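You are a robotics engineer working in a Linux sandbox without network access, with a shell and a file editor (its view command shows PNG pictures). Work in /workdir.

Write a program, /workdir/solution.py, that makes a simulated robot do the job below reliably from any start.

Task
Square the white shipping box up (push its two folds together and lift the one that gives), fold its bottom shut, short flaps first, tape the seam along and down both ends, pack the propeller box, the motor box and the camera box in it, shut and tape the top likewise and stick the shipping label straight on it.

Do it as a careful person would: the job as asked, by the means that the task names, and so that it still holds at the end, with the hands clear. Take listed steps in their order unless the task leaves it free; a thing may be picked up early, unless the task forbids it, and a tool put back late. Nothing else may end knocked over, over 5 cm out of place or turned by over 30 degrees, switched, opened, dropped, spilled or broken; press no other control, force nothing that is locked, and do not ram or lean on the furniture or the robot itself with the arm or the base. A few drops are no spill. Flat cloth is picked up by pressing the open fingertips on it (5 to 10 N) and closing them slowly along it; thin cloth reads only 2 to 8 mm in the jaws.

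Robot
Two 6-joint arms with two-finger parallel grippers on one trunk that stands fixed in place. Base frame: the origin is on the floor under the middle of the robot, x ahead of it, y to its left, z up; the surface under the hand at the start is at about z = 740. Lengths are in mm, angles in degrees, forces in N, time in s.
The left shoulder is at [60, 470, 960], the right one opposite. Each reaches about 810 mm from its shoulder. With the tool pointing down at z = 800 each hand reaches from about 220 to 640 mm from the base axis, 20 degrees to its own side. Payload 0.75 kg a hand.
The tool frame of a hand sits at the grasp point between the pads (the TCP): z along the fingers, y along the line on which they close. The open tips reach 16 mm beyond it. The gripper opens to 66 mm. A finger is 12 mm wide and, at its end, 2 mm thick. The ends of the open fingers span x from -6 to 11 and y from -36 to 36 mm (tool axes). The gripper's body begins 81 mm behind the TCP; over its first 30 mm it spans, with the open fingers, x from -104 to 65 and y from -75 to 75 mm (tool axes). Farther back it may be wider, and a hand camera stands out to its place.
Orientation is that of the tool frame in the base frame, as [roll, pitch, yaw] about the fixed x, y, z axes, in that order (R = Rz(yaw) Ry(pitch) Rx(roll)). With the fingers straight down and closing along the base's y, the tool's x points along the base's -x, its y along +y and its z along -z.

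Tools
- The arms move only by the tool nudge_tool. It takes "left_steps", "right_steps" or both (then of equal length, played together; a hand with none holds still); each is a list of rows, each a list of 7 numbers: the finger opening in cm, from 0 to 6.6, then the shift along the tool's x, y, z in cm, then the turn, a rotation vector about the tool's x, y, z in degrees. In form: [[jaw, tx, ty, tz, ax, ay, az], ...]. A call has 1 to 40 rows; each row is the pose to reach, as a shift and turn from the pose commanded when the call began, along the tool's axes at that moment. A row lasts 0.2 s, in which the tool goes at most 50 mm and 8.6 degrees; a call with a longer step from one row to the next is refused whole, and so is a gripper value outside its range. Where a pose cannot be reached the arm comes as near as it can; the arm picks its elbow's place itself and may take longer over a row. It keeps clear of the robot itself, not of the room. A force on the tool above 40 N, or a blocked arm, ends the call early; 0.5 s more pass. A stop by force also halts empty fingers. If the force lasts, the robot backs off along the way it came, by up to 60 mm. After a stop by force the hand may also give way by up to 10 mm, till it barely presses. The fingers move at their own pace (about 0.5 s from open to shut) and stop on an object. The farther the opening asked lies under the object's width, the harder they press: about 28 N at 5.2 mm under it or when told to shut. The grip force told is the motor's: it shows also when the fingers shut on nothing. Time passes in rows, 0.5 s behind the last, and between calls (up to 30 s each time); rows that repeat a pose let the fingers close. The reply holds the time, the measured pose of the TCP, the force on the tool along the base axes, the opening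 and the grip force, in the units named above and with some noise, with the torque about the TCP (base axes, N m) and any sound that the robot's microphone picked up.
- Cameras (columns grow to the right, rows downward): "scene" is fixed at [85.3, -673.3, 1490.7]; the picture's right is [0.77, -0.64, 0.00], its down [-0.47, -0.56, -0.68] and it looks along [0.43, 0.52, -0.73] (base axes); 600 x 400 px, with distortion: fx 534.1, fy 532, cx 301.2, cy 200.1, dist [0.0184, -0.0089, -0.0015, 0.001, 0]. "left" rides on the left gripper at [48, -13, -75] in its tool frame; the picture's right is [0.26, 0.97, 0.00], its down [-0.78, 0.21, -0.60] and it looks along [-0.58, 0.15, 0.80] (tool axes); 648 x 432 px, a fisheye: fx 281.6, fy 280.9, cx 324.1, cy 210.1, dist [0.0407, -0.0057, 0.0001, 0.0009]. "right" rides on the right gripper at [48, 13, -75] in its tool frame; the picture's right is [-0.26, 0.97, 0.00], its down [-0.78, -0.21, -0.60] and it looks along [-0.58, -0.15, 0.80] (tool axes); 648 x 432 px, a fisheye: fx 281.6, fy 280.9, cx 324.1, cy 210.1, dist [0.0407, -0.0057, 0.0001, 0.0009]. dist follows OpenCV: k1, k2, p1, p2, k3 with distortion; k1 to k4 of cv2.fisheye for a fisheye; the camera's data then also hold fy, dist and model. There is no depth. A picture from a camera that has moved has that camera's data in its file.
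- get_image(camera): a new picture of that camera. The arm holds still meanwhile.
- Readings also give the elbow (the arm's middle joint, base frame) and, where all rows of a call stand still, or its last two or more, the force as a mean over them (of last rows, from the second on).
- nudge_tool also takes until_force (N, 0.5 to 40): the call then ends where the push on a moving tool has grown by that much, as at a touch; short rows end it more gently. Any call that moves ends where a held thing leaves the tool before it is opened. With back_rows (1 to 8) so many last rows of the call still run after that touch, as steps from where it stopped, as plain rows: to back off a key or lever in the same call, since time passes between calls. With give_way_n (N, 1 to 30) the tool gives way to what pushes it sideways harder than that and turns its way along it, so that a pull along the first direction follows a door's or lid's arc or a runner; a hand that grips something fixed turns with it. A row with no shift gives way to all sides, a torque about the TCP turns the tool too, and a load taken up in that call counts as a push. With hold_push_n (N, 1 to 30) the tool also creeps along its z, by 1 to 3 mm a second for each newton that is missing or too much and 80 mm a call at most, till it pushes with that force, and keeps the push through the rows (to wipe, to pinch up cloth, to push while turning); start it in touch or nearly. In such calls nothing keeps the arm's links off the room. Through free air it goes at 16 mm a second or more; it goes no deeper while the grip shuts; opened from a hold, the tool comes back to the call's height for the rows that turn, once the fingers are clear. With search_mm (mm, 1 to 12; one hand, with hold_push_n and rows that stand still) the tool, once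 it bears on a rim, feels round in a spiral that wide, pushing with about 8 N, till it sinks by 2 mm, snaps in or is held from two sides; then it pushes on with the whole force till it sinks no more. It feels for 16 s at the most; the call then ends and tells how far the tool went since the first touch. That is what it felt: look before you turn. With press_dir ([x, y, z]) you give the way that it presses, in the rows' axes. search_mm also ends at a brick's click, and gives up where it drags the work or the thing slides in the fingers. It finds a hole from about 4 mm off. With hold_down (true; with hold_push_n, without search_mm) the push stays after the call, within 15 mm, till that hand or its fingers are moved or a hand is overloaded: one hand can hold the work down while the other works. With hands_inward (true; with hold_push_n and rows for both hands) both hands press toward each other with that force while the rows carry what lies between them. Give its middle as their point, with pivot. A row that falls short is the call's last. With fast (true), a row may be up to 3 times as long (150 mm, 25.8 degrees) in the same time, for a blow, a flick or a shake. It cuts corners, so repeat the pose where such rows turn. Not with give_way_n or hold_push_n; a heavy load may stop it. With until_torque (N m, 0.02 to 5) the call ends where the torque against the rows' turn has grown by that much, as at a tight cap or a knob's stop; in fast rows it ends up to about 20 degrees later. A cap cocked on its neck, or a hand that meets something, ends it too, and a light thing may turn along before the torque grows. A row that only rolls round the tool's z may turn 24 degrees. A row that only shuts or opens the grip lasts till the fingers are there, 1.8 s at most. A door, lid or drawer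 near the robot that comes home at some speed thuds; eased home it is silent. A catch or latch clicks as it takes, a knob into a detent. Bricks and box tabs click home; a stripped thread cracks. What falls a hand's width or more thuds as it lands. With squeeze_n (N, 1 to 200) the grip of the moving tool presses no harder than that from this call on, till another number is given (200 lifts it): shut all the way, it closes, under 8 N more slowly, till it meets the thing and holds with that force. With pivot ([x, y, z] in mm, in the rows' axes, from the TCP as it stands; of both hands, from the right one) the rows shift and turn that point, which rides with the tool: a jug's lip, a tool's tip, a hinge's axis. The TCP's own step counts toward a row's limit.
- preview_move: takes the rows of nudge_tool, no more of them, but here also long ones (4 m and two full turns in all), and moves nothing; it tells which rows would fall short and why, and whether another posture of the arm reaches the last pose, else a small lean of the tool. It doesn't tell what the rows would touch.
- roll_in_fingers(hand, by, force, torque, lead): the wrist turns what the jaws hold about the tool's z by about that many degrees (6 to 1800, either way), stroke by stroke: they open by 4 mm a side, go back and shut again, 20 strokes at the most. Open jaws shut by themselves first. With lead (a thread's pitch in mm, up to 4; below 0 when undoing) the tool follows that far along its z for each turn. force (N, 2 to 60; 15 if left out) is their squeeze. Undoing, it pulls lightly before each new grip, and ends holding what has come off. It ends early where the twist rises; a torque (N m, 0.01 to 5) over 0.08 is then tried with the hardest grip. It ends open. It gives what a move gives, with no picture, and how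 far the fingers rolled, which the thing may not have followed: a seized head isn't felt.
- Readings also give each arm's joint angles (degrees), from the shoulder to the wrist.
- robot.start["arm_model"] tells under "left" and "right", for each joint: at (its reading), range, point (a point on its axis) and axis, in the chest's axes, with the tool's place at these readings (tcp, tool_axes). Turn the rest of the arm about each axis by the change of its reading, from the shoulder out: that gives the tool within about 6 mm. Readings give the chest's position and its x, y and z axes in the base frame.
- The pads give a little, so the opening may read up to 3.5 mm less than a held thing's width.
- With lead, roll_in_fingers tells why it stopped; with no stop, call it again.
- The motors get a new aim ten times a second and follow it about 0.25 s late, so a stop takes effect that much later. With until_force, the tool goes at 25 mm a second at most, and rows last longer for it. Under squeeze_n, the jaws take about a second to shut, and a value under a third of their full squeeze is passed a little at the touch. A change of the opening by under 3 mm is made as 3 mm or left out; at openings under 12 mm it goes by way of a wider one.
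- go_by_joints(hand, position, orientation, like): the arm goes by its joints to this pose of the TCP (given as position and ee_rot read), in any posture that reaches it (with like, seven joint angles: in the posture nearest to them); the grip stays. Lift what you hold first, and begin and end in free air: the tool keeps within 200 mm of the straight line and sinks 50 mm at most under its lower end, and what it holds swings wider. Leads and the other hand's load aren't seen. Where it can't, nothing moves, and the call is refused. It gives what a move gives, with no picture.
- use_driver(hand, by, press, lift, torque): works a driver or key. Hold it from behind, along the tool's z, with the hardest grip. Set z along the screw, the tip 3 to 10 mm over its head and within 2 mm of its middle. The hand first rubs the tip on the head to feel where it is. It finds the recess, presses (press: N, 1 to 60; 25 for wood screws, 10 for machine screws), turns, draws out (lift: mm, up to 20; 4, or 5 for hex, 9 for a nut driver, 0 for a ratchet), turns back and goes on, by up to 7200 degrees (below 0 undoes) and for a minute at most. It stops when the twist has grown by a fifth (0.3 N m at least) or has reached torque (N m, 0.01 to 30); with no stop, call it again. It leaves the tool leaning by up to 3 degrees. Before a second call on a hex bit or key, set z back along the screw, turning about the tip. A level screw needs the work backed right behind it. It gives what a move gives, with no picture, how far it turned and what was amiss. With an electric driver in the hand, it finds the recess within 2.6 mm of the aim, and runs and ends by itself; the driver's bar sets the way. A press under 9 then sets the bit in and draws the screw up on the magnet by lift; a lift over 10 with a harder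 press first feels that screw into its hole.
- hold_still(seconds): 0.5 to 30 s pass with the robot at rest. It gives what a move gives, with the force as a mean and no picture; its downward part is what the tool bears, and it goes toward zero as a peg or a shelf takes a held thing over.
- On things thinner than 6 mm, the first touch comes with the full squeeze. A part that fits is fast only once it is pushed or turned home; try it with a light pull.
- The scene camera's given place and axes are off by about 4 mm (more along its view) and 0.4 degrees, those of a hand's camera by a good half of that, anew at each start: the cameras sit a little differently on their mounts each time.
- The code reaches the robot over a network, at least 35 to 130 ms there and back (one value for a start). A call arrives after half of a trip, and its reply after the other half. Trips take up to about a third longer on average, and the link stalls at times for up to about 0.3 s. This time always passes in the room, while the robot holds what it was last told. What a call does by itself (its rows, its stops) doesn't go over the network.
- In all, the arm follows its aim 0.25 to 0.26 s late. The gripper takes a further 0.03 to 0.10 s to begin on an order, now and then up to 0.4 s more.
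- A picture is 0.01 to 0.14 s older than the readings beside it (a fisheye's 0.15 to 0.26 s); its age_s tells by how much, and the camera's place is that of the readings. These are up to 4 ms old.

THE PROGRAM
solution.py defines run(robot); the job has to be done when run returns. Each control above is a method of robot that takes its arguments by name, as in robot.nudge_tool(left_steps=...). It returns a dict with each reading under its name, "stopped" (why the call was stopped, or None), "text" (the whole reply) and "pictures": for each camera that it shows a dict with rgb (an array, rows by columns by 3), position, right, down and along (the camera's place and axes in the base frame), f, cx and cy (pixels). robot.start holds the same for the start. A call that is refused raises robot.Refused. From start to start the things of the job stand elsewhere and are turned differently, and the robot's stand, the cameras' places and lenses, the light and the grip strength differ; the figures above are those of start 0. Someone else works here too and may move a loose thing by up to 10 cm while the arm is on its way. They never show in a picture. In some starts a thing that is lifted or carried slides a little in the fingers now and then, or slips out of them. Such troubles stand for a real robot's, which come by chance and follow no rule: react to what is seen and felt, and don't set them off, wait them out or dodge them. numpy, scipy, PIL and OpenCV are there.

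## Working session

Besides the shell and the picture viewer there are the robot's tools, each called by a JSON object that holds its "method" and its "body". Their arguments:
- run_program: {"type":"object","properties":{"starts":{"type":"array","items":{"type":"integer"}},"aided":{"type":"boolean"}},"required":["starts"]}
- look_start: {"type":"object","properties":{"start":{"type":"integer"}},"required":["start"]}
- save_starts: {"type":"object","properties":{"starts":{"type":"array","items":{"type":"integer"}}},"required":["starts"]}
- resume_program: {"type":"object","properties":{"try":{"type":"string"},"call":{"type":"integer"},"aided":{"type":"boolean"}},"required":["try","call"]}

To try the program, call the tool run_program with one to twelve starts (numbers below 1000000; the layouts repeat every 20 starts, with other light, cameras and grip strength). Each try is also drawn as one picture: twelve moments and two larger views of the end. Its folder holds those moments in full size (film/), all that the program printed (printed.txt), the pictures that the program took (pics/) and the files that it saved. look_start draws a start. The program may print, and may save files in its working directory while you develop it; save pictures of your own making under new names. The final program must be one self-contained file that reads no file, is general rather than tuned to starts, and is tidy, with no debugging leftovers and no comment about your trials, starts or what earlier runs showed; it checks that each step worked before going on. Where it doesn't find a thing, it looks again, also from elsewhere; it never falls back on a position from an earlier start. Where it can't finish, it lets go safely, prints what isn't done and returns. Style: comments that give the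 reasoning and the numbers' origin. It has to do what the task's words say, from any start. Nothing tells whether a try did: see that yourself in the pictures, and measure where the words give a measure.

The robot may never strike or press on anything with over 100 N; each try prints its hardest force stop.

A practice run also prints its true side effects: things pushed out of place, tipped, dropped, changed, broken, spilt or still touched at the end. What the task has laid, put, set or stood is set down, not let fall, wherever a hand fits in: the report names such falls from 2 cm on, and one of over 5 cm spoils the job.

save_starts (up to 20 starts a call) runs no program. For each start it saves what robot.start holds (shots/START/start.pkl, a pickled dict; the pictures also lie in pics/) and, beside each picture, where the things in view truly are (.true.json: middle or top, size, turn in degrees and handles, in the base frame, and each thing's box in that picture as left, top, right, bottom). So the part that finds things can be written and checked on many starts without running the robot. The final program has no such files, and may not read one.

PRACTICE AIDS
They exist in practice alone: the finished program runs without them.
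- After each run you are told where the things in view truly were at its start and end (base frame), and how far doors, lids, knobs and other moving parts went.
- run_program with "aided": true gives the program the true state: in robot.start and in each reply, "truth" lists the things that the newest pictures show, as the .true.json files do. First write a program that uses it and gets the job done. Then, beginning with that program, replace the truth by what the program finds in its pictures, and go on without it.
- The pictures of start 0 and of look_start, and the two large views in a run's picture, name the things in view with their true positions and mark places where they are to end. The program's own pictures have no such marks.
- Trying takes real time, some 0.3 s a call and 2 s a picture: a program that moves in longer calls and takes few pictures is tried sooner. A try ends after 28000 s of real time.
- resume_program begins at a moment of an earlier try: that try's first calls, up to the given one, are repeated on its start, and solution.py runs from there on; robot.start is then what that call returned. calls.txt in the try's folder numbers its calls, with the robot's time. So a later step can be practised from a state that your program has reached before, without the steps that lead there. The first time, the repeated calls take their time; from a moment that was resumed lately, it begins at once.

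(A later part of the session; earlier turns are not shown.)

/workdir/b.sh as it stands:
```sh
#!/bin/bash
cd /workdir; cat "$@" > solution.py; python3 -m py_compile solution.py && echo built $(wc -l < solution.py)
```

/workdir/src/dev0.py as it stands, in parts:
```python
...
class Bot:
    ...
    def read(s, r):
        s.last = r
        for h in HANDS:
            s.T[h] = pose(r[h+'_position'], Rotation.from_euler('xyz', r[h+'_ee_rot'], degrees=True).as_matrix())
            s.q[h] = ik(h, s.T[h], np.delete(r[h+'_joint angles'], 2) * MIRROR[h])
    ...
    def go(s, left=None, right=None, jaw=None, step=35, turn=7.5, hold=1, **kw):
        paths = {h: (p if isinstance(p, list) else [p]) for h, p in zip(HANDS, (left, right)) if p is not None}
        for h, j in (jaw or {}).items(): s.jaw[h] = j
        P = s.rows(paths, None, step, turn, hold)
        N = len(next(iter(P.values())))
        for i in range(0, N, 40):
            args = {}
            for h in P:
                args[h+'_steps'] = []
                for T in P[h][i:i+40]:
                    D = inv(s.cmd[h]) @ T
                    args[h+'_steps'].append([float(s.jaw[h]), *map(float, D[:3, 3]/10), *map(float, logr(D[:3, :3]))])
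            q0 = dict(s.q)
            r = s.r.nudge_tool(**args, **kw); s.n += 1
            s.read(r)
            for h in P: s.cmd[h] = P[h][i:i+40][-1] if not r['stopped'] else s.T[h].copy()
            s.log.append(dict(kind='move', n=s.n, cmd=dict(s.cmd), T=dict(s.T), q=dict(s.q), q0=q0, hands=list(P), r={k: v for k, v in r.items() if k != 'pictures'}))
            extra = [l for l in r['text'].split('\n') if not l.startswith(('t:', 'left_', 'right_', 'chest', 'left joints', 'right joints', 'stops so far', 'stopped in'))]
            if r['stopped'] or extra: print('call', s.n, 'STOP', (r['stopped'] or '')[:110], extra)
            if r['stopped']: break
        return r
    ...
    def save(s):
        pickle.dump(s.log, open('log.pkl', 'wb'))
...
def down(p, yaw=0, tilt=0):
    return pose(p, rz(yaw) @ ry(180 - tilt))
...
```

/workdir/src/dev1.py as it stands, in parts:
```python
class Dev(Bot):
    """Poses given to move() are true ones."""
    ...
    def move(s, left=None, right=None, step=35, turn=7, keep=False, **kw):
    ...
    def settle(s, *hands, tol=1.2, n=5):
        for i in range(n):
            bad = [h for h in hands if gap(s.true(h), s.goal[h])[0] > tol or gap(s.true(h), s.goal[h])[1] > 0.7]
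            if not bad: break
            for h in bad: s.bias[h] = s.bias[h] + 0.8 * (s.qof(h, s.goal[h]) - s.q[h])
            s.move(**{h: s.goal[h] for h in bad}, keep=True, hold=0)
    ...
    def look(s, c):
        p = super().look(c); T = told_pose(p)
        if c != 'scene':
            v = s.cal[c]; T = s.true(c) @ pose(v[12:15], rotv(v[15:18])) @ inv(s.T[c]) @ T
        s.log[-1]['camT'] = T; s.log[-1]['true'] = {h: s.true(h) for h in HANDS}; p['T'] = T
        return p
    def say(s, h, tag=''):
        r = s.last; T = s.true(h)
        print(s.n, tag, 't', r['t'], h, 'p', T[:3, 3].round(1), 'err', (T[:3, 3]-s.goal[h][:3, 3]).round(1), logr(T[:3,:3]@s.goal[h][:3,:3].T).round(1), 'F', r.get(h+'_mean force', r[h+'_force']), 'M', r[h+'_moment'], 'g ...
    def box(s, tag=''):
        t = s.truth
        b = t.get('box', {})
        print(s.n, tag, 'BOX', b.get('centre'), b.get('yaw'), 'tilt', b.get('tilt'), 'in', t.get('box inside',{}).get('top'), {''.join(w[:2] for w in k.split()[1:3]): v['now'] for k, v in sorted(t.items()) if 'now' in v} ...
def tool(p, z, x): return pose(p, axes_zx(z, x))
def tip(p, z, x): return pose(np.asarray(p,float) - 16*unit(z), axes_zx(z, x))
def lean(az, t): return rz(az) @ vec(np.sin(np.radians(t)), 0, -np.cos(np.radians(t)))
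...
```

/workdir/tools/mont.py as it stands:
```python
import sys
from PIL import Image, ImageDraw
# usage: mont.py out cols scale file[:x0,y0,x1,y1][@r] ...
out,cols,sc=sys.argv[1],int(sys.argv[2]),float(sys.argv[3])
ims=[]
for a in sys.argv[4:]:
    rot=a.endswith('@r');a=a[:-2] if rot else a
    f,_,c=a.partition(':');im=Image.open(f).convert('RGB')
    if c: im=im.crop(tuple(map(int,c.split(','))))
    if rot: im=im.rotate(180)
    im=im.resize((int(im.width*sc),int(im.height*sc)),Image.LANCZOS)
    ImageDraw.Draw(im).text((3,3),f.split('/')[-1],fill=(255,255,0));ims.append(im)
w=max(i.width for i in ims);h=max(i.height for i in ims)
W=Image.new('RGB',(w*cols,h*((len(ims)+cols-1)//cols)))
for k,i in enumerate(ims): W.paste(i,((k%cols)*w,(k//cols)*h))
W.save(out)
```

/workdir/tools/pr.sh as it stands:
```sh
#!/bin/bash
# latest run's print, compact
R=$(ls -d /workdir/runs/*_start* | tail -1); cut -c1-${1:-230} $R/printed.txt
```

View /workdir/v/a.png

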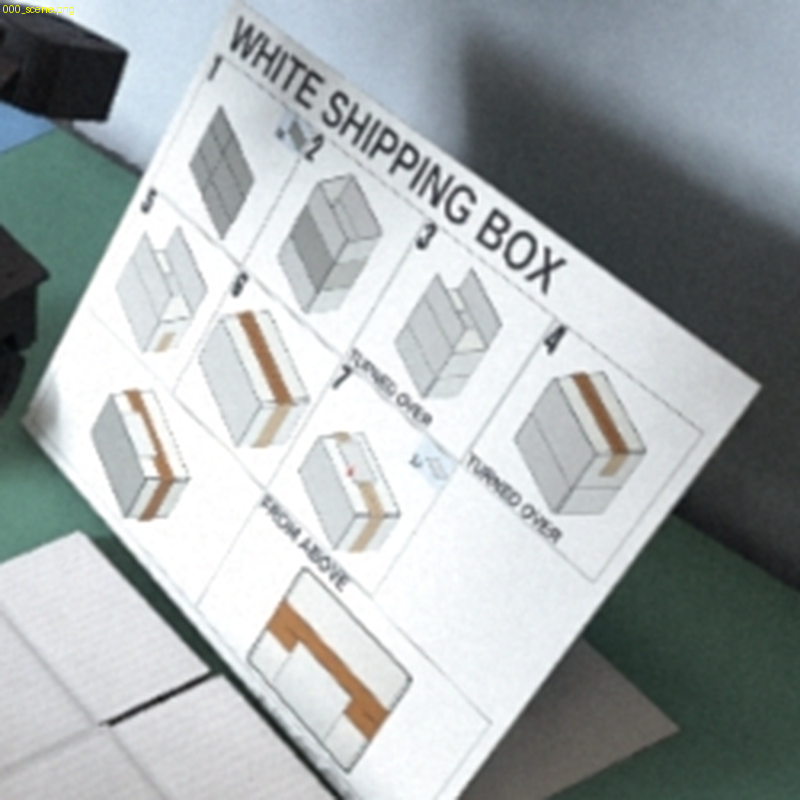

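```bash
cd /workdir && cat > src/cal_known.py <<'E'
KNOWN={10: {'left': [1.66,-0.51,0.55,-5.38,-1.62,-1.7, -3.3,3.7,-0.3, 0,0,0, 0,0,0, 0,0,0], 'right': [0.15,-0.3,0.6,-0.6,0.73,1.5, 5.2,0.9,0, 0,0,0, 0,0,0, 0,0,0]}}
E
python3 - <<'E'
import re
s=open('/workdir/src/dev0.py').read()
s=s.replace("'stops so far', 'stopped in'))]","'stops so far', 'stopped in')) and 'stops so far' not in l]")
open('/workdir/src/dev0.py','w').write(s)
s=open('/workdir/src/dev1.py').read()
s=s.replace("""{''.join(w[:2] for w in k.split()[1:3]): v['now'] for k, v in sorted(t.items()) if 'now' in v})""","""' '.join(''.join(w[0] for w in k.split()[1:3]).upper()+'=%.0f'%v['now'] for k, v in sorted(t.items()) if 'now' in v))""")
open('/workdir/src/dev1.py','w').write(s)
E
cat > src/e6.py <<'E'
def run(robot):
    b = Dev(robot, KNOWN[10])
    b.move(left=down([330,150,950]), right=down([383,-460,900]), jaw={'right':6.6})
    zl = lean(-90, 35)
    L = lambda y, z: tip([383, y, z], zl, Y)
    Rr = lambda y, z, t=30: tip([383, y, z], lean(90, t), -Y)
    b.move(left=[L(-55, 860), L(-58, 755)], right=[Rr(-455, 860), Rr(-452, 755)], step=25); b.settle('left','right')
    b.move(left=L(-62, 744), right=Rr(-450, 744), step=5, keep=True); b.settle('left','right'); b.say('left'); b.say('right')
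    b.move(left=L(-70, 744), right=Rr(-432, 744), step=3, keep=True); b.say('left'); b.say('right'); b.look('right'); b.box()
    def arc(a, r, y0=-287): return y0 - r*np.cos(np.radians(a)), 743 + r*np.sin(np.radians(a))
    b.move(right=[Rr(*arc(a, 141)) for a in (8, 16, 25, 35, 45)], step=8, keep=True); b.say('left'); b.say('right'); b.look('scene'); b.box(45)
    b.move(right=[Rr(*arc(a, 141), t) for a, t in ((55,35), (65,40), (75,45))], step=8, keep=True); b.say('left'); b.say('right'); b.look('scene'); b.box(75)
    b.move(left=[L(-20, 800), L(20, 900)])
    for top in (90, 110, 130, 150):
        b.move(right=[Rr(*arc(a, 140), 50) for a in range(80, top+1, 10)], step=8, keep=True); b.say('right'); b.look('scene'); b.box(top)
        b.move(right=[Rr(*arc(a, 140), 50) for a in range(top, 39, -10)][:7], step=12, keep=True); b.say('right'); b.look('scene'); b.box('back')
    b.move(right=Rr(-420, 950), step=8); b.look('scene'); b.box('rel')
    robot.hold_still(seconds=30); b.look('scene'); b.box('rel30')
    b.save()
E
./b.sh src/geo.py src/dev0.py src/cal_known.py src/dev1.py src/e6.py
```

```text
built 346
```

{"method": "run_program", "body": {"starts": [10], "aided": true}}

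```text
start 10: the program ran to its end; ended at 103 s after 38 calls; force stops 1, the hardest at 40 N; side effects: none; picture: runs/010_start10/film.png
truly, at the start (base frame, mm): white shipping box middle [383.0, -180.0, 742.0], turned -90.0 degrees; propeller box middle [393.0, 55.0, 755.0], turned -88.0 degrees; white shipping box inside top [338.0, -180.0, 818.0], turned -90.0 degrees; motor box middle [300.0, 5.0, 760.0], turned -86.0 degrees; camera box middle [284.0, 125.0, 757.0], turned -41.0 degrees; shipping label middle [515.0, 85.0, 815.0], turned -90.0 degrees; white shipping box back wall middle [383.0, -330.0, 751.0], turned to 178.0 degrees (shut 90.0, open 0.0); white shipping box back bottom flap middle [294.0, -330.0, 751.0], turned to 0.0 degrees (shut 90.0, open 0.0); white shipping box back top flap middle [472.0, -330.0, 751.0], turned to 0.0 degrees (shut 90.0, open 0.0); white shipping box left wall middle [383.0, -145.0, 748.0], turned to 2.0 degrees (shut 90.0, open 0.0); white shipping box front bottom flap middle [294.0, -180.0, 742.0], turned to 0.0 degrees (shut 90.0, open 0.0); white shipping box front top flap middle [472.0, -180.0, 742.0], turned to 0.0 degrees (shut 90.0, open 0.0); white shipping box left bottom flap middle [298.0, -145.0, 748.0], turned to 0.0 degrees (shut 90.0, open 0.0); white shipping box left top flap middle [468.0, -145.0, 748.0], turned to 0.0 degrees (shut 90.0, open 0.0); blue tape gun middle [419.0, -566.0, 769.0], turned 10.0 degrees; label feeder middle [541.0, 85.0, 777.0], turned -90.0 degrees
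truly, at the end (base frame, mm): white shipping box middle [392.0, -133.0, 742.0], turned -90.0 degrees; propeller box middle [393.0, 55.0, 755.0], turned -88.0 degrees; white shipping box inside top [347.0, -132.0, 818.0], turned -90.0 degrees; motor box middle [298.0, 7.0, 760.0], turned -88.0 degrees; camera box middle [284.0, 125.0, 757.0], turned -41.0 degrees; shipping label middle [515.0, 85.0, 815.0], turned -90.0 degrees; white shipping box left wall middle [392.0, -92.0, 773.0], turned to 21.8 degrees (shut 90.0, open 0.0); white shipping box left bottom flap middle [307.0, -91.0, 773.0], turned to 0.1 degrees (shut 90.0, open 0.0); white shipping box left top flap middle [477.0, -92.0, 773.0], turned to 0.0 degrees (shut 90.0, open 0.0); label feeder middle [541.0, 85.0, 777.0], turned -90.0 degrees; white shipping box right wall middle [390.0, -313.0, 770.0], turned to 21.8 degrees (shut 90.0, open 0.0); white shipping box back wall middle [391.0, -272.0, 801.0], turned to 158.2 degrees (shut 90.0, open 0.0); white shipping box right bottom flap middle [305.0, -312.0, 770.0], turned to -0.0 degrees (shut 90.0, open 0.0); white shipping box back bottom flap middle [302.0, -271.0, 801.0], turned to -0.0 degrees (shut 90.0, open 0.0); white shipping box right top flap middle [475.0, -314.0, 770.0], turned to -0.0 degrees (shut 90.0, open 0.0); white shipping box back top flap middle [480.0, -273.0, 801.0], turned to 0.0 degrees (shut 90.0, open 0.0)
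truly, parts that move: white shipping box back wall turns from 90 (shut) to 0 (open) degrees: 178 at the start, 106 to 178 on the way, 158.2 at the end; white shipping box back bottom flap turns from 90 (shut) to 0 (open) degrees: 0 at the start, 0 to 0 on the way, -0 at the end; white shipping box back top flap turns from 90 (shut) to 0 (open) degrees: 0 at the start, 0 to 0 on the way, 0 at the end; white shipping box left wall turns from 90 (shut) to 0 (open) degrees: 2 at the start, 2 to 74 on the way, 21.8 at the end; white shipping box front bottom flap turns from 90 (shut) to 0 (open) degrees: 0 at the start, 0 to 0.2 on the way, 0.2 at the end; white shipping box front top flap turns from 90 (shut) to 0 (open) degrees: 0 at the start, 0 to 0.1 on the way, 0.1 at the end; white shipping box left bottom flap turns from 90 (shut) to 0 (open) degrees: 0 at the start, 0 to 0.1 on the way, 0.1 at the end; white shipping box left top flap turns from 90 (shut) to 0 (open) degrees: 0 at the start, 0 to 0 on the way, 0 at the end
.16, 0.28, 0.19] gap 65.9 0.1
17 75 BOX [390.0, -174.0, 742.0] -91.0 tilt 0 in [345.0, -173.0, 818.0] BB=0 BT=0 BW=106 FB=0 LB=0 LT=0 LW=74 RB=-0 RT=-0 RW=74
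19  t 28.7 right p [ 383.7 -301.2  894.2] err [ 0.7 -1.9  0.9] [-0.5 -0.7 -0. ] F [-1.6, -1.7, 3.0] M [0.09, 0.13, 0.24] gap 65.9 0.0
20 90 BOX [392.0, -133.0, 742.0] -90.0 tilt 0 in [347.0, -132.0, 818.0] BB=-0 BT=0 BW=157 LB=0 LT=0 LW=23 RB=-0 RT=-0 RW=23
21  t 32.8 right p [ 382.  -406.9  844.1] err [-1.  -0.4  0.9] [-0.2 -0.2 -0.5] F [-8.9, 3.1, 3.1] M [-0.1, -0.04, -0.17] gap 65.9 0.0
22 back BOX [392.0, -133.0, 742.0] -90.0 tilt 0 in [347.0, -132.0, 818.0] BB=-0 BT=0 BW=157 LB=0 LT=0 LW=23 RB=-0 RT=-0 RW=23
23  t 38.5 right p [ 381.3 -254.   884.2] err [-1.7 -2.6 -0.7] [-0.6 -0.2 -0.1] F [-9.8, -5.0, 2.0] M [0.1, 0.09, 0.22] gap 65.9 0.0
24 110 BOX [392.0, -133.0, 742.0] -90.0 tilt 0 in [347.0, -132.0, 818.0] BB=-0 BT=0 BW=157 FB=0 LB=0 LT=0 LW=23 RB=-0 RT=-0 RW=23
25  t 43.3 right p [ 382.2 -388.4  862.1] err [-0.8  0.9  1.6] [-0.2 -0.2 -0.6] F [-8.1, 3.0, 2.7] M [-0.16, -0.1, -0.22] gap 65.9 0.0
26 back BOX [392.0, -133.0, 742.0] -90.0 tilt 0 in [347.0, -132.0, 818.0] BB=-0 BT=0 BW=157 LB=0 LT=0 LW=23 RB=-0 RT=-0 RW=23
27  t 50.2 right p [ 381.9 -212.5  860. ] err [-1.1 -3.2 -0.5] [-0.7 -0.2 -0.1] F [-8.0, -4.1, 4.1] M [0.1, 0.11, 0.18] gap 65.9 0.1
28 130 BOX [392.0, -133.0, 742.0] -90.0 tilt 0 in [347.0, -132.0, 818.0] BB=-0 BT=0 BW=157 FB=0 FT=0 LB=0 LW=23 RB=-0 RT=-0 RW=23
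29  t 54.9 right p [ 386.2 -347.8  885.3] err [ 3.2 -0.7  0.5] [-0.4 -0.5 -0.3] F [2.6, 1.5, 0.9] M [-0.1, -0.09, -0.25] gap 65.9 0.1
30 back BOX [392.0, -133.0, 742.0] -90.0 tilt 0 in [347.0, -132.0, 818.0] BB=-0 BT=0 BW=157 LB=0 LT=0 LW=23 RB=-0 RT=-0 RW=23
31  t 62.3 right p [ 383.1 -182.2  822.3] err [ 0.1 -4.2 -1. ] [-0.6 -0.3 -0.2] F [-7.4, -4.1, 4.2] M [0.1, 0.08, 0.16] gap 65.9 0.1
32 150 BOX [392.0, -133.0, 742.0] -90.0 tilt 0 in [347.0, -132.0, 818.0] BB=-0 BT=0 BW=157 FB=0 FT=0 LB=0 LT=0 LW=23 RB=-0 RW=23
33  t 67.0 right p [ 385.1 -300.   886. ] err [ 2.1 -0.7 -7.3] [-0.6  0.8 -0.4] F [9.6, 1.2, -4.9] M [-0.09, -0.09, -0.26] gap 65.9 0.1
34 back BOX [392.0, -133.0, 742.0] -90.0 tilt 0 in [347.0, -132.0, 818.0] BB=-0 BT=0 BW=158 LB=0 LT=0 LW=22 RB=-0 RT=-0 RW=22
36 rel BOX [392.0, -133.0, 742.0] -90.0 tilt 0 in [347.0, -132.0, 818.0] BB=-0 BT=0 BW=158 LB=0 LT=0 LW=22 RB=-0 RT=-0 RW=22
37 rel30 BOX [392.0, -133.0, 742.0] -90.0 tilt 0 in [347.0, -132.0, 818.0] BB=-0 BT=0 BW=158 LB=0 LT=0 LW=22 RB=-0 RT=-0 RW=22
```

```bash
cd /workdir && cat > src/e6.py <<'E'
def run(robot):
    b = Dev(robot, KNOWN[10])
    b.move(left=down([330,150,950]), right=down([383,-460,900]), jaw={'right':6.6, 'left':0})
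    L = lambda y, z: tip([383, y, z], lean(-90, 46), -X)
    Rr = lambda y, z, t=30: tip([383, y, z], lean(90, t), -Y)
    b.move(left=[L(-55, 860), L(-58, 755)], right=[Rr(-455, 860), Rr(-452, 755)], step=25); b.settle('left','right')
    b.move(left=L(-62, 744), right=Rr(-450, 744), step=5, keep=True); b.settle('left','right'); b.say('left'); b.say('right')
    b.move(left=L(-68, 744), right=Rr(-434, 744), step=3, keep=True); b.say('left'); b.say('right'); b.look('right'); b.box()
    def arc(a, y0=-287):
        t = np.interp(a, [10, 60], [30, 55]); e = np.radians(min(a+100, 112-t)); d = np.interp(a, [0, 20], [0, 25]); r = np.interp(a, [10, 40], [143, 150]); a = np.radians(a)
        if a > e: e = a
        return Rr(y0 - r*np.cos(a) + d*np.cos(e), 743 + r*np.sin(a) - d*np.sin(e), t)
    b.move(right=[arc(a) for a in (8, 16, 25, 35, 45)], step=8, keep=True); b.say('left'); b.say('right'); b.look('scene'); b.box(45)
    b.move(right=[arc(a) for a in (55, 65, 75)], step=8, keep=True); b.say('left'); b.say('right'); b.look('scene'); b.box(75)
    for top, w in ((90, 0), (90, 30), (100, 0), (110, 0), (120, 0), (135, 0), (150, 0)):
        if top == 110: b.move(left=[L(-20, 800), L(20, 900)])
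        b.move(right=[arc(a) for a in list(range(70, top, 10))+[top]], step=8, keep=True); b.look('scene'); b.box(top)
        if w: robot.hold_still(seconds=w)
        b.move(right=[arc(a) for a in range(top, 19, -10)], step=12, keep=True); b.look('scene'); b.box('back')
        b.move(right=[arc(a) for a in range(30, 61, 10)], step=12, keep=True)
    b.move(right=Rr(-420, 950), step=8); b.look('scene'); b.box('rel')
    b.save()
E
./b.sh src/geo.py src/dev0.py src/cal_known.py src/dev1.py src/e6.py
```

```text
built 349
```

{"method": "run_program", "body": {"starts": [10], "aided": true}}

```text
start 10: the program ran to its end; ended at 149 s after 53 calls; force stops 1, the hardest at 40 N; side effects: none; picture: runs/011_start10/film.png
truly, at the start (base frame, mm): white shipping box middle [383.0, -180.0, 742.0], turned -90.0 degrees; propeller box middle [393.0, 55.0, 755.0], turned -88.0 degrees; white shipping box inside top [338.0, -180.0, 818.0], turned -90.0 degrees; motor box middle [300.0, 5.0, 760.0], turned -86.0 degrees; camera box middle [284.0, 125.0, 757.0], turned -41.0 degrees; shipping label middle [515.0, 85.0, 815.0], turned -90.0 degrees; white shipping box back wall middle [383.0, -330.0, 751.0], turned to 178.0 degrees (shut 90.0, open 0.0); white shipping box back bottom flap middle [294.0, -330.0, 751.0], turned to 0.0 degrees (shut 90.0, open 0.0); white shipping box back top flap middle [472.0, -330.0, 751.0], turned to 0.0 degrees (shut 90.0, open 0.0); white shipping box left wall middle [383.0, -145.0, 748.0], turned to 2.0 degrees (shut 90.0, open 0.0); white shipping box front bottom flap middle [294.0, -180.0, 742.0], turned to 0.0 degrees (shut 90.0, open 0.0); white shipping box front top flap middle [472.0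, -180.0, 742.0], turned to 0.0 degrees (shut 90.0, open 0.0); white shipping box left bottom flap middle [298.0, -145.0, 748.0], turned to 0.0 degrees (shut 90.0, open 0.0); white shipping box left top flap middle [468.0, -145.0, 748.0], turned to 0.0 degrees (shut 90.0, open 0.0); blue tape gun middle [419.0, -566.0, 769.0], turned 10.0 degrees; label feeder middle [541.0, 85.0, 777.0], turned -90.0 degrees
truly, at the end (base frame, mm): white shipping box middle [384.0, -163.0, 742.0], turned -91.0 degrees; propeller box middle [390.0, 66.0, 755.0], turned -88.0 degrees; white shipping box inside top [339.0, -162.0, 818.0], turned -91.0 degrees; motor box middle [300.0, 5.0, 760.0], turned -86.0 degrees; camera box middle [284.0, 125.0, 757.0], turned -41.0 degrees; shipping label middle [515.0, 85.0, 815.0], turned -90.0 degrees; label feeder middle [541.0, 85.0, 777.0], turned -90.0 degrees; white shipping box right wall middle [382.0, -348.0, 744.0], turned to 2.0 degrees (shut 90.0, open 0.0); white shipping box left wall middle [384.0, -128.0, 748.0], turned to 2.0 degrees (shut 90.0, open 0.0); white shipping box back wall middle [382.0, -313.0, 751.0], turned to 178.0 degrees (shut 90.0, open 0.0); blue tape gun middle [418.0, -575.0, 769.0], turned 9.0 degrees; white shipping box left bottom flap middle [300.0, -127.0, 748.0], turned to 0.0 degrees (shut 90.0, open 0.0); white shipping box right top flap middle [467.0, -349.0, 744.0], turned to -0.0 degrees (shut 90.0, open 0.0); white shipping box right bottom flap middle [297.0, -347.0, 744.0], turned to -0.0 degrees (shut 90.0, open 0.0); white shipping box left top flap middle [469.0, -129.0, 748.0], turned to 0.0 degrees (shut 90.0, open 0.0); white shipping box back top flap middle [471.0, -314.0, 751.0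], turned to 0.0 degrees (shut 90.0, open 0.0)
truly, parts that move: white shipping box back wall turns from 90 (shut) to 0 (open) degrees: 178 at the start, 178 to 178 on the way, 178 at the end; white shipping box back bottom flap turns from 90 (shut) to 0 (open) degrees: 0 at the start, 0 to 0 on the way, 0 at the end; white shipping box back top flap turns from 90 (shut) to 0 (open) degrees: 0 at the start, 0 to 0 on the way, 0 at the end; white shipping box left wall turns from 90 (shut) to 0 (open) degrees: 2 at the start, 2 to 2 on the way, 2 at the end; white shipping box front bottom flap turns from 90 (shut) to 0 (open) degrees: 0 at the start, 0 to 0 on the way, 0 at the end; white shipping box front top flap turns from 90 (shut) to 0 (open) degrees: 0 at the start, 0 to 0 on the way, 0 at the end; white shipping box left bottom flap turns from 90 (shut) to 0 (open) degrees: 0 at the start, 0 to 0 on the way, 0 at the end; white shipping box left top flap turns from 90 (shut) to 0 (open) degrees: 0 at the start, 0 to 0 on the way, 0 at the end
8.8 right p [ 382.4 -395.9  829.8] err [-0.6 -1.8 -7.5] [-0.4  1.1 -0.4] F [6.8, -2.3, -7.7] M [-0.3, -0.07, -0.09] gap 65.9 0.0
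12 45 BOX [384.0, -163.0, 742.0] -91.0 tilt 0 in [339.0, -162.0, 818.0] BT=0 BW=178 FB=0 FT=0 LB=0 LT=0 LW=2 RB=-0 RT=-0 RW=2
13  t 21.7 left p [390.2 -60.7 774.9] err [ 7.2 -4.2 19.8] [-1.5 -1.3  0.2] F [-2.9, 5.2, 11.7] M [1.11, -0.12, 0.08] gap 0.0 0.2
13  t 21.7 right p [ 383.2 -333.5  866.1] err [ 0.2 -1.1 -6.8] [-0.2  0.7  0. ] F [10.5, -2.0, -5.7] M [0.15, 0.08, 0.22] gap 65.9 0.0
14 75 BOX [384.0, -163.0, 742.0] -91.0 tilt 0 in [339.0, -162.0, 818.0] BB=0 BT=0 BW=178 FB=0 FT=0 LB=0 LT=0 LW=2 RT=-0 RW=2
16 90 BOX [384.0, -163.0, 742.0] -91.0 tilt 0 in [339.0, -162.0, 818.0] BB=0 BT=0 BW=178 FB=0 FT=0 LB=0 LT=0 LW=2 RT=-0 RW=2
18 back BOX [384.0, -163.0, 742.0] -91.0 tilt 0 in [339.0, -162.0, 818.0] BT=0 BW=178 FB=0 FT=0 LB=0 LT=0 LW=2 RB=-0 RT=-0 RW=2
21 90 BOX [384.0, -163.0, 742.0] -91.0 tilt 0 in [339.0, -162.0, 818.0] BB=0 BT=0 BW=178 FB=0 FT=0 LB=0 LT=0 LW=2 RT=-0 RW=2
23 back BOX [384.0, -163.0, 742.0] -91.0 tilt 0 in [339.0, -162.0, 818.0] BT=0 BW=178 FB=0 FT=0 LB=0 LT=0 LW=2 RB=-0 RT=-0 RW=2
26 100 BOX [384.0, -163.0, 742.0] -91.0 tilt 0 in [339.0, -162.0, 818.0] BB=0 BT=0 BW=178 FB=0 FT=0 LB=0 LT=0 LW=2 RT=-0 RW=2
28 back BOX [384.0, -163.0, 742.0] -91.0 tilt 0 in [339.0, -162.0, 818.0] BT=0 BW=178 FB=0 FT=0 LB=0 LT=0 LW=2 RB=-0 RT=-0 RW=2
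32 110 BOX [384.0, -163.0, 742.0] -91.0 tilt 0 in [339.0, -162.0, 818.0] BB=0 BT=0 BW=178 FB=0 FT=0 LB=0 LW=2 RB=-0 RT=-0 RW=2
34 back BOX [384.0, -163.0, 742.0] -91.0 tilt 0 in [339.0, -162.0, 818.0] BB=0 BT=0 BW=178 LB=0 LW=2 RB=-0 RT=-0 RW=2
37 120 BOX [384.0, -163.0, 742.0] -91.0 tilt 0 in [339.0, -162.0, 818.0] BB=0 BT=0 BW=178 FB=0 FT=0 LB=0 LW=2 RB=-0 RT=-0 RW=2
39 back BOX [384.0, -163.0, 742.0] -91.0 tilt 0 in [339.0, -162.0, 818.0] BB=0 BT=0 BW=178 LB=0 LW=2 RB=-0 RT=-0 RW=2
42 135 BOX [384.0, -163.0, 742.0] -91.0 tilt 0 in [339.0, -162.0, 818.0] BB=0 BT=0 BW=178 FB=0 FT=0 LB=0 LT=0 LW=2 RB=-0 RW=2
44 back BOX [384.0, -163.0, 742.0] -91.0 tilt 0 in [339.0, -162.0, 818.0] BB=0 BT=0 BW=178 LB=0 LW=2 RB=-0 RT=-0 RW=2
47 150 BOX [384.0, -163.0, 742.0] -91.0 tilt 0 in [339.0, -162.0, 818.0] BB=0 BT=0 BW=178 FB=0 FT=0 LB=0 LT=0 LW=2 RB=-0 RW=2
49 back BOX [384.0, -163.0, 742.0] -91.0 tilt 0 in [339.0, -162.0, 818.0] BB=0 BT=0 BW=178 LB=0 LW=2 RB=-0 RT=-0 RW=2
52 rel BOX [384.0, -163.0, 742.0] -91.0 tilt 0 in [339.0, -162.0, 818.0] BT=0 BW=178 LB=0 LT=0 LW=2 RB=-0 RT=-0 RW=2
```

```bash
cd /workdir && tools/pr.sh 170 | head -24
```

```text
call 8 STOP stopped in row 4 (left hand): the force on the tool passed its limit at 40 N (the readings are from after the  []
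8  t 12.7 left p [388.1 -52.8 773.9] err [0. 0. 0.] [0. 0. 0.] F [-2.0, 1.9, 5.2] M [1.05, -0.29, 0.35] gap 0.0 0.0
8  t 12.7 right p [ 383.4 -458.7  763.1] err [0. 0. 0.] [0. 0. 0.] F [-4.7, 0.2, 4.2] M [-0.5, -0.69, -0.31] gap 65.5 0.0
9  t 14.9 left p [390.3 -59.6 774.5] err [ 7.3 -3.1 19.3] [-1.2 -1.2  0.4] F [-8.9, 12.5, 14.8] M [1.25, -0.34, 0.43] gap 0.0 0.0
9  t 14.9 right p [ 388.1 -444.5  761.9] err [ 5.1 -2.5  4. ] [-0.3 -1.   0.1] F [2.8, -2.4, 4.2] M [0.08, 0.18, 0.22] gap 65.9 0.1
10  BOX [384.0, -174.0, 742.0] -91.0 tilt 0 in [339.0, -174.0, 818.0] BT=0 BW=178 FB=0 LB=0 LT=0 LW=2 RB=-0 RT=-0 RW=2
11  t 18.8 left p [390.3 -60.3 774.8] err [ 7.3 -3.8 19.6] [-1.4 -1.3  0.3] F [-4.0, 7.0, 13.5] M [1.09, -0.13, 0.12] gap 0.0 0.0
11  t 18.8 right p [ 382.4 -395.9  829.8] err [-0.6 -1.8 -7.5] [-0.4  1.1 -0.4] F [6.8, -2.3, -7.7] M [-0.3, -0.07, -0.09] gap 65.9 0.0
12 45 BOX [384.0, -163.0, 742.0] -91.0 tilt 0 in [339.0, -162.0, 818.0] BT=0 BW=178 FB=0 FT=0 LB=0 LT=0 LW=2 RB=-0 RT=-0 RW=2
13  t 21.7 left p [390.2 -60.7 774.9] err [ 7.2 -4.2 19.8] [-1.5 -1.3  0.2] F [-2.9, 5.2, 11.7] M [1.11, -0.12, 0.08] gap 0.0 0.2
13  t 21.7 right p [ 383.2 -333.5  866.1] err [ 0.2 -1.1 -6.8] [-0.2  0.7  0. ] F [10.5, -2.0, -5.7] M [0.15, 0.08, 0.22] gap 65.9 0.0
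14 75 BOX [384.0, -163.0, 742.0] -91.0 tilt 0 in [339.0, -162.0, 818.0] BB=0 BT=0 BW=178 FB=0 FT=0 LB=0 LT=0 LW=2 RT=-0 RW=2
16 90 BOX [384.0, -163.0, 742.0] -91.0 tilt 0 in [339.0, -162.0, 818.0] BB=0 BT=0 BW=178 FB=0 FT=0 LB=0 LT=0 LW=2 RT=-0 RW=2
18 back BOX [384.0, -163.0, 742.0] -91.0 tilt 0 in [339.0, -162.0, 818.0] BT=0 BW=178 FB=0 FT=0 LB=0 LT=0 LW=2 RB=-0 RT=-0 RW=2
21 90 BOX [384.0, -163.0, 742.0] -91.0 tilt 0 in [339.0, -162.0, 818.0] BB=0 BT=0 BW=178 FB=0 FT=0 LB=0 LT=0 LW=2 RT=-0 RW=2
23 back BOX [384.0, -163.0, 742.0] -91.0 tilt 0 in [339.0, -162.0, 818.0] BT=0 BW=178 FB=0 FT=0 LB=0 LT=0 LW=2 RB=-0 RT=-0 RW=2
26 100 BOX [384.0, -163.0, 742.0] -91.0 tilt 0 in [339.0, -162.0, 818.0] BB=0 BT=0 BW=178 FB=0 FT=0 LB=0 LT=0 LW=2 RT=-0 RW=2
28 back BOX [384.0, -163.0, 742.0] -91.0 tilt 0 in [339.0, -162.0, 818.0] BT=0 BW=178 FB=0 FT=0 LB=0 LT=0 LW=2 RB=-0 RT=-0 RW=2
32 110 BOX [384.0, -163.0, 742.0] -91.0 tilt 0 in [339.0, -162.0, 818.0] BB=0 BT=0 BW=178 FB=0 FT=0 LB=0 LW=2 RB=-0 RT=-0 RW=2
34 back BOX [384.0, -163.0, 742.0] -91.0 tilt 0 in [339.0, -162.0, 818.0] BB=0 BT=0 BW=178 LB=0 LW=2 RB=-0 RT=-0 RW=2
37 120 BOX [384.0, -163.0, 742.0] -91.0 tilt 0 in [339.0, -162.0, 818.0] BB=0 BT=0 BW=178 FB=0 FT=0 LB=0 LW=2 RB=-0 RT=-0 RW=2
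39 back BOX [384.0, -163.0, 742.0] -91.0 tilt 0 in [339.0, -162.0, 818.0] BB=0 BT=0 BW=178 LB=0 LW=2 RB=-0 RT=-0 RW=2
42 135 BOX [384.0, -163.0, 742.0] -91.0 tilt 0 in [339.0, -162.0, 818.0] BB=0 BT=0 BW=178 FB=0 FT=0 LB=0 LT=0 LW=2 RB=-0 RW=2
44 back BOX [384.0, -163.0, 742.0] -91.0 tilt 0 in [339.0, -162.0, 818.0] BB=0 BT=0 BW=178 LB=0 LW=2 RB=-0 RT=-0 RW=2
```

```bash
cd /workdir && cat >> src/dev0.py <<'E'
_out = open('out.txt', 'w')
_print = print
def print(*a):
    _print(*a, file=_out, flush=True)
E
sed -i 's#printed.txt#out.txt#' tools/pr.sh
sed -i "s/L = lambda y, z: tip(\[383, y, z\], lean(-90, 46), -X)/L = lambda y, z: tip([383, y, z], lean(-90, 35), Y)/; s/jaw={'right':6.6, 'left':0}/jaw={'right':6.6}/; s/if top == 110: b.move/if top == 90 and not w: b.move/" src/e6.py
./b.sh src/geo.py src/dev0.py src/cal_known.py src/dev1.py src/e6.py
```

```text
built 353
```

{"method": "run_program", "body": {"starts": [10], "aided": true}}

```text
start 10: the program ran to its end; ended at 151 s after 56 calls; force stops 1, the hardest at 40 N; side effects: none; picture: runs/012_start10/film.png
truly, at the start (base frame, mm): white shipping box middle [383.0, -180.0, 742.0], turned -90.0 degrees; propeller box middle [393.0, 55.0, 755.0], turned -88.0 degrees; white shipping box inside top [338.0, -180.0, 818.0], turned -90.0 degrees; motor box middle [300.0, 5.0, 760.0], turned -86.0 degrees; camera box middle [284.0, 125.0, 757.0], turned -41.0 degrees; shipping label middle [515.0, 85.0, 815.0], turned -90.0 degrees; white shipping box back wall middle [383.0, -330.0, 751.0], turned to 178.0 degrees (shut 90.0, open 0.0); white shipping box back bottom flap middle [294.0, -330.0, 751.0], turned to 0.0 degrees (shut 90.0, open 0.0); white shipping box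 back top flap middle [472.0, -330.0, 751.0], turned to 0.0 degrees (shut 90.0, open 0.0); white shipping box left wall middle [383.0, -145.0, 748.0], turned to 2.0 degrees (shut 90.0, open 0.0); white shipping box front bottom flap middle [294.0, -180.0, 742.0], turned to 0.0 degrees (shut 90.0, open 0.0); white shipping box front top flap middle [472.0, -180.0, 742.0], turned to 0.0 degrees (shut 90.0, open 0.0); white shipping box left bottom flap middle [298.0, -145.0, 748.0], turned to 0.0 degrees (shut 90.0, open 0.0); white shipping box left top flap middle [468.0, -145.0, 748.0], turned to 0.0 degrees (shut 90.0, open 0.0); blue tape gun middle [419.0, -566.0, 769.0], turned 10.0 degrees; label feeder middle [541.0, 85.0, 777.0], turned -90.0 degrees
truly, at the end (base frame, mm): white shipping box middle [388.0, -172.0, 742.0], turned -90.0 degrees; propeller box middle [393.0, 55.0, 755.0], turned -88.0 degrees; white shipping box inside top [343.0, -172.0, 818.0], turned -90.0 degrees; motor box middle [297.0, 5.0, 760.0], turned -88.0 degrees; camera box middle [284.0, 125.0, 757.0], turned -41.0 degrees; shipping label middle [515.0, 85.0, 815.0], turned -90.0 degrees; label feeder middle [541.0, 85.0, 777.0], turned -90.0 degrees; white shipping box right wall middle [389.0, -357.0, 744.0], turned to 2.0 degrees (shut 90.0, open 0.0); white shipping box back wall middle [388.0, -322.0, 751.0], turned to 178.0 degrees (shut 90.0, open 0.0); white shipping box right bottom flap middle [304.0, -358.0, 744.0], turned to -0.0 degrees (shut 90.0, open 0.0); white shipping box left wall middle [387.0, -137.0, 748.0], turned to 2.0 degrees (shut 90.0, open 0.0); blue tape gun middle [420.0, -574.0, 769.0], turned 9.0 degrees; white shipping box right top flap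 middle [474.0, -357.0, 744.0], turned to -0.0 degrees (shut 90.0, open 0.0); white shipping box back bottom flap middle [300.0, -323.0, 751.0], turned to 0.0 degrees (shut 90.0, open 0.0); white shipping box left bottom flap middle [302.0, -138.0, 748.0], turned to 0.0 degrees (shut 90.0, open 0.0); white shipping box back top flap middle [477.0, -322.0, 751.0], turned to 0.0 degrees (shut 90.0, open 0.0)
truly, parts that move: white shipping box back wall turns from 90 (shut) to 0 (open) degrees: 178 at the start, 178 to 178 on the way, 178 at the end; white shipping box back bottom flap turns from 90 (shut) to 0 (open) degrees: 0 at the start, 0 to 0 on the way, 0 at the end; white shipping box back top flap turns from 90 (shut) to 0 (open) degrees: 0 at the start, 0 to 0 on the way, 0 at the end; white shipping box left wall turns from 90 (shut) to 0 (open) degrees: 2 at the start, 2 to 2 on the way, 2 at the end; white shipping box front bottom flap turns from 90 (shut) to 0 (open) degrees: 0 at the start, 0 to 0.1 on the way, 0.1 at the end; white shipping box front top flap turns from 90 (shut) to 0 (open) degrees: 0 at the start, 0 to 0 on the way, 0 at the end; white shipping box left bottom flap turns from 90 (shut) to 0 (open) degrees: 0 at the start, 0 to 0 on the way, 0 at the end; white shipping box left top flap turns from 90 (shut) to 0 (open) degrees: 0 at the start, 0 to 0 on the way, 0 at the end
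```

```bash
cd /workdir && tools/pr.sh 150 | tail -22
```

```text
13  BOX [385.0, -174.0, 742.0] -91.0 tilt 0 in [340.0, -173.0, 818.0] BT=0 BW=178 FB=0 LB=0 LT=0 LW=2 RB=-0 RT=-0 RW=2
14  t 21.0 left p [385.9 -58.5 764.1] err [2.9 0.4 7. ] [-0.3 -0.5 -0.2] F [-6.0, 7.7, 4.0] M [0.07, 0.02, -0.06] gap 65.9 0.0
14  t 21.0 right p [ 382.7 -395.4  830.5] err [-0.3 -1.3 -6.8] [-0.3  0.9 -0.6] F [8.2, -2.0, -7.0] M [-0.28, -0.09, -0.07] gap 65.9 0.1
15 45 BOX [388.0, -172.0, 742.0] -90.0 tilt 0 in [343.0, -172.0, 818.0] BB=0 BT=0 BW=178 FB=0 LB=0 LT=0 LW=2 RB=-0 RT=-0 RW=2
16  t 23.9 left p [385.9 -58.8 764. ] err [ 2.9 -0.   6.9] [-0.4 -0.5 -0.2] F [-4.4, 6.1, 3.9] M [0.05, -0.01, -0.06] gap 65.9 0.0
16  t 23.9 right p [ 383.4 -333.9  866.3] err [ 0.4 -1.5 -6.6] [-0.1  0.8  0.1] F [9.8, -1.5, -5.4] M [0.14, 0.05, 0.22] gap 65.9 0.1
17 75 BOX [388.0, -172.0, 742.0] -90.0 tilt 0 in [343.0, -172.0, 818.0] BB=0 BT=0 BW=178 FB=0 FT=0 LB=0 LT=0 LW=2 RB=-0 RW=2
20 90 BOX [388.0, -172.0, 742.0] -90.0 tilt 0 in [343.0, -172.0, 818.0] BB=0 BT=0 BW=178 FB=0 FT=0 LW=2 RB=-0 RT=-0 RW=2
22 back BOX [388.0, -172.0, 742.0] -90.0 tilt 0 in [343.0, -172.0, 818.0] BB=0 BT=0 BW=178 LB=0 LW=2 RB=-0 RT=-0 RW=2
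25 90 BOX [388.0, -172.0, 742.0] -90.0 tilt 0 in [343.0, -172.0, 818.0] BB=0 BT=0 BW=178 FB=0 FT=0 LW=2 RB=-0 RT=-0 RW=2
27 back BOX [388.0, -172.0, 742.0] -90.0 tilt 0 in [343.0, -172.0, 818.0] BB=0 BT=0 BW=178 LB=0 LW=2 RB=-0 RT=-0 RW=2
30 100 BOX [388.0, -172.0, 742.0] -90.0 tilt 0 in [343.0, -172.0, 818.0] BB=0 BT=0 BW=178 FB=0 FT=0 LB=0 LW=2 RB=-0 RT=-0 RW=2
32 back BOX [388.0, -172.0, 742.0] -90.0 tilt 0 in [343.0, -172.0, 818.0] BB=0 BT=0 BW=178 LB=0 LW=2 RB=-0 RT=-0 RW=2
35 110 BOX [388.0, -172.0, 742.0] -90.0 tilt 0 in [343.0, -172.0, 818.0] BB=0 BT=0 BW=178 FB=0 FT=0 LB=0 LW=2 RB=-0 RT=-0 RW=2
37 back BOX [388.0, -172.0, 742.0] -90.0 tilt 0 in [343.0, -172.0, 818.0] BB=0 BT=0 BW=178 LB=0 LW=2 RB=-0 RT=-0 RW=2
40 120 BOX [388.0, -172.0, 742.0] -90.0 tilt 0 in [343.0, -172.0, 818.0] BB=0 BT=0 BW=178 FB=0 FT=0 LB=0 LT=0 LW=2 RB=-0 RW=2
42 back BOX [388.0, -172.0, 742.0] -90.0 tilt 0 in [343.0, -172.0, 818.0] BB=0 BT=0 BW=178 LB=0 LW=2 RB=-0 RT=-0 RW=2
45 135 BOX [388.0, -172.0, 742.0] -90.0 tilt 0 in [343.0, -172.0, 818.0] BB=0 BT=0 BW=178 FB=0 FT=0 LB=0 LT=0 LW=2 RB=-0 RW=2
47 back BOX [388.0, -172.0, 742.0] -90.0 tilt 0 in [343.0, -172.0, 818.0] BB=0 BT=0 BW=178 LB=0 LW=2 RB=-0 RT=-0 RW=2
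50 150 BOX [388.0, -172.0, 742.0] -90.0 tilt 0 in [343.0, -172.0, 818.0] BB=0 BT=0 BW=178 FB=0 FT=0 LB=0 LT=0 LW=2 RB=-0 RW=2
52 back BOX [388.0, -172.0, 742.0] -90.0 tilt 0 in [343.0, -172.0, 818.0] BB=0 BT=0 BW=178 LB=0 LW=2 RB=-0 RT=-0 RW=2
55 rel BOX [388.0, -172.0, 742.0] -90.0 tilt 0 in [343.0, -172.0, 818.0] BB=0 BT=0 BW=178 LB=0 LW=2 RB=-0 RT=-0 RW=2
```

```bash
cd /workdir && tools/pr.sh 170 | head -7; R=runs/012_start10; ls $R/film $R/pics | head -20; python3 tools/mont.py v/a.png 2 1 $R/film/0[23]*.png $R/pics/0*_right.png
```

```text
call 11 STOP stopped in row 1 (right hand): the force on the tool passed its limit at 40 N (the readings are from after the []
11  t 15.1 left p [383.8 -53.8 758.3] err [0. 0. 0.] [0. 0. 0.] F [-4.4, 5.2, 2.5] M [-0.13, -0.33, 0.3] gap 65.9 0.2
11  t 15.1 right p [ 385.1 -458.6  762.7] err [0. 0. 0.] [0. 0. 0.] F [-4.3, 1.0, 4.7] M [-0.44, -0.65, -0.3] gap 65.5 0.0
12  t 17.1 left p [385.5 -58.8 764.1] err [2.5 0.  7. ] [-0.4 -0.6 -0.1] F [-9.2, 12.0, 3.1] M [-0.19, -0.2, 0.15] gap 65.9 0.1
12  t 17.1 right p [ 387.2 -443.7  761.3] err [ 4.2 -1.7  3.5] [-0.3 -0.7 -0.2] F [1.2, -1.7, 4.6] M [0.05, 0.09, 0.08] gap 65.9 0.0
13  BOX [385.0, -174.0, 742.0] -91.0 tilt 0 in [340.0, -173.0, 818.0] BT=0 BW=178 FB=0 LB=0 LT=0 LW=2 RB=-0 RT=-0 RW=2
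14  t 21.0 left p [385.9 -58.5 764.1] err [2.9 0.4 7. ] [-0.3 -0.5 -0.2] F [-6.0, 7.7, 4.0] M [0.07, 0.02, -0.06] gap 65.9 0.0
runs/012_start10/film:
00_0s.png
01_21s.png
02_29s.png
03_39s.png
04_75s.png
05_86s.png
06_93s.png
07_107s.png
08_113s.png
09_121s.png
10_137s.png
11_151s.png

runs/012_start10/pics:
000_left.json
000_left.png
000_right.json
000_right.png
000_scene.json
```

View /workdir/v/a.png

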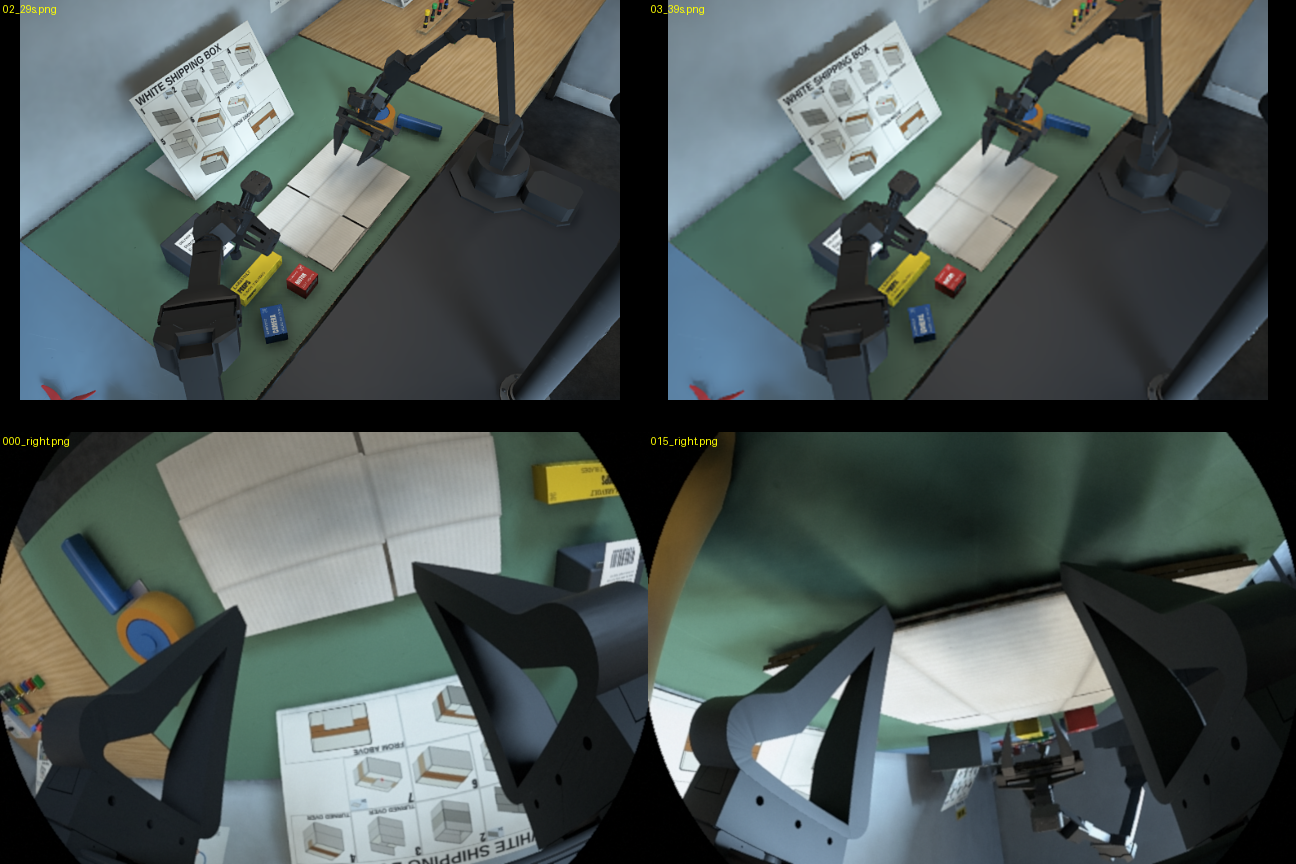

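```bash
cd /workdir && sed -i "s/Rr = lambda y, z, t=30/Rr = lambda y, z, t=18/; s/t = np.interp(a, \[10, 60\], \[30, 55\])/t = np.interp(a, [10, 60], [18, 55])/; s/d = np.interp(a, \[0, 20\], \[0, 25\]); r = np.interp(a, \[10, 40\], \[143, 150\])/d = np.interp(a, [10, 50], [0, 25]); r = np.interp(a, [25, 50], [140, 150])/" src/e6.py
./b.sh src/geo.py src/dev0.py src/cal_known.py src/dev1.py src/e6.py
```

```text
built 353
```

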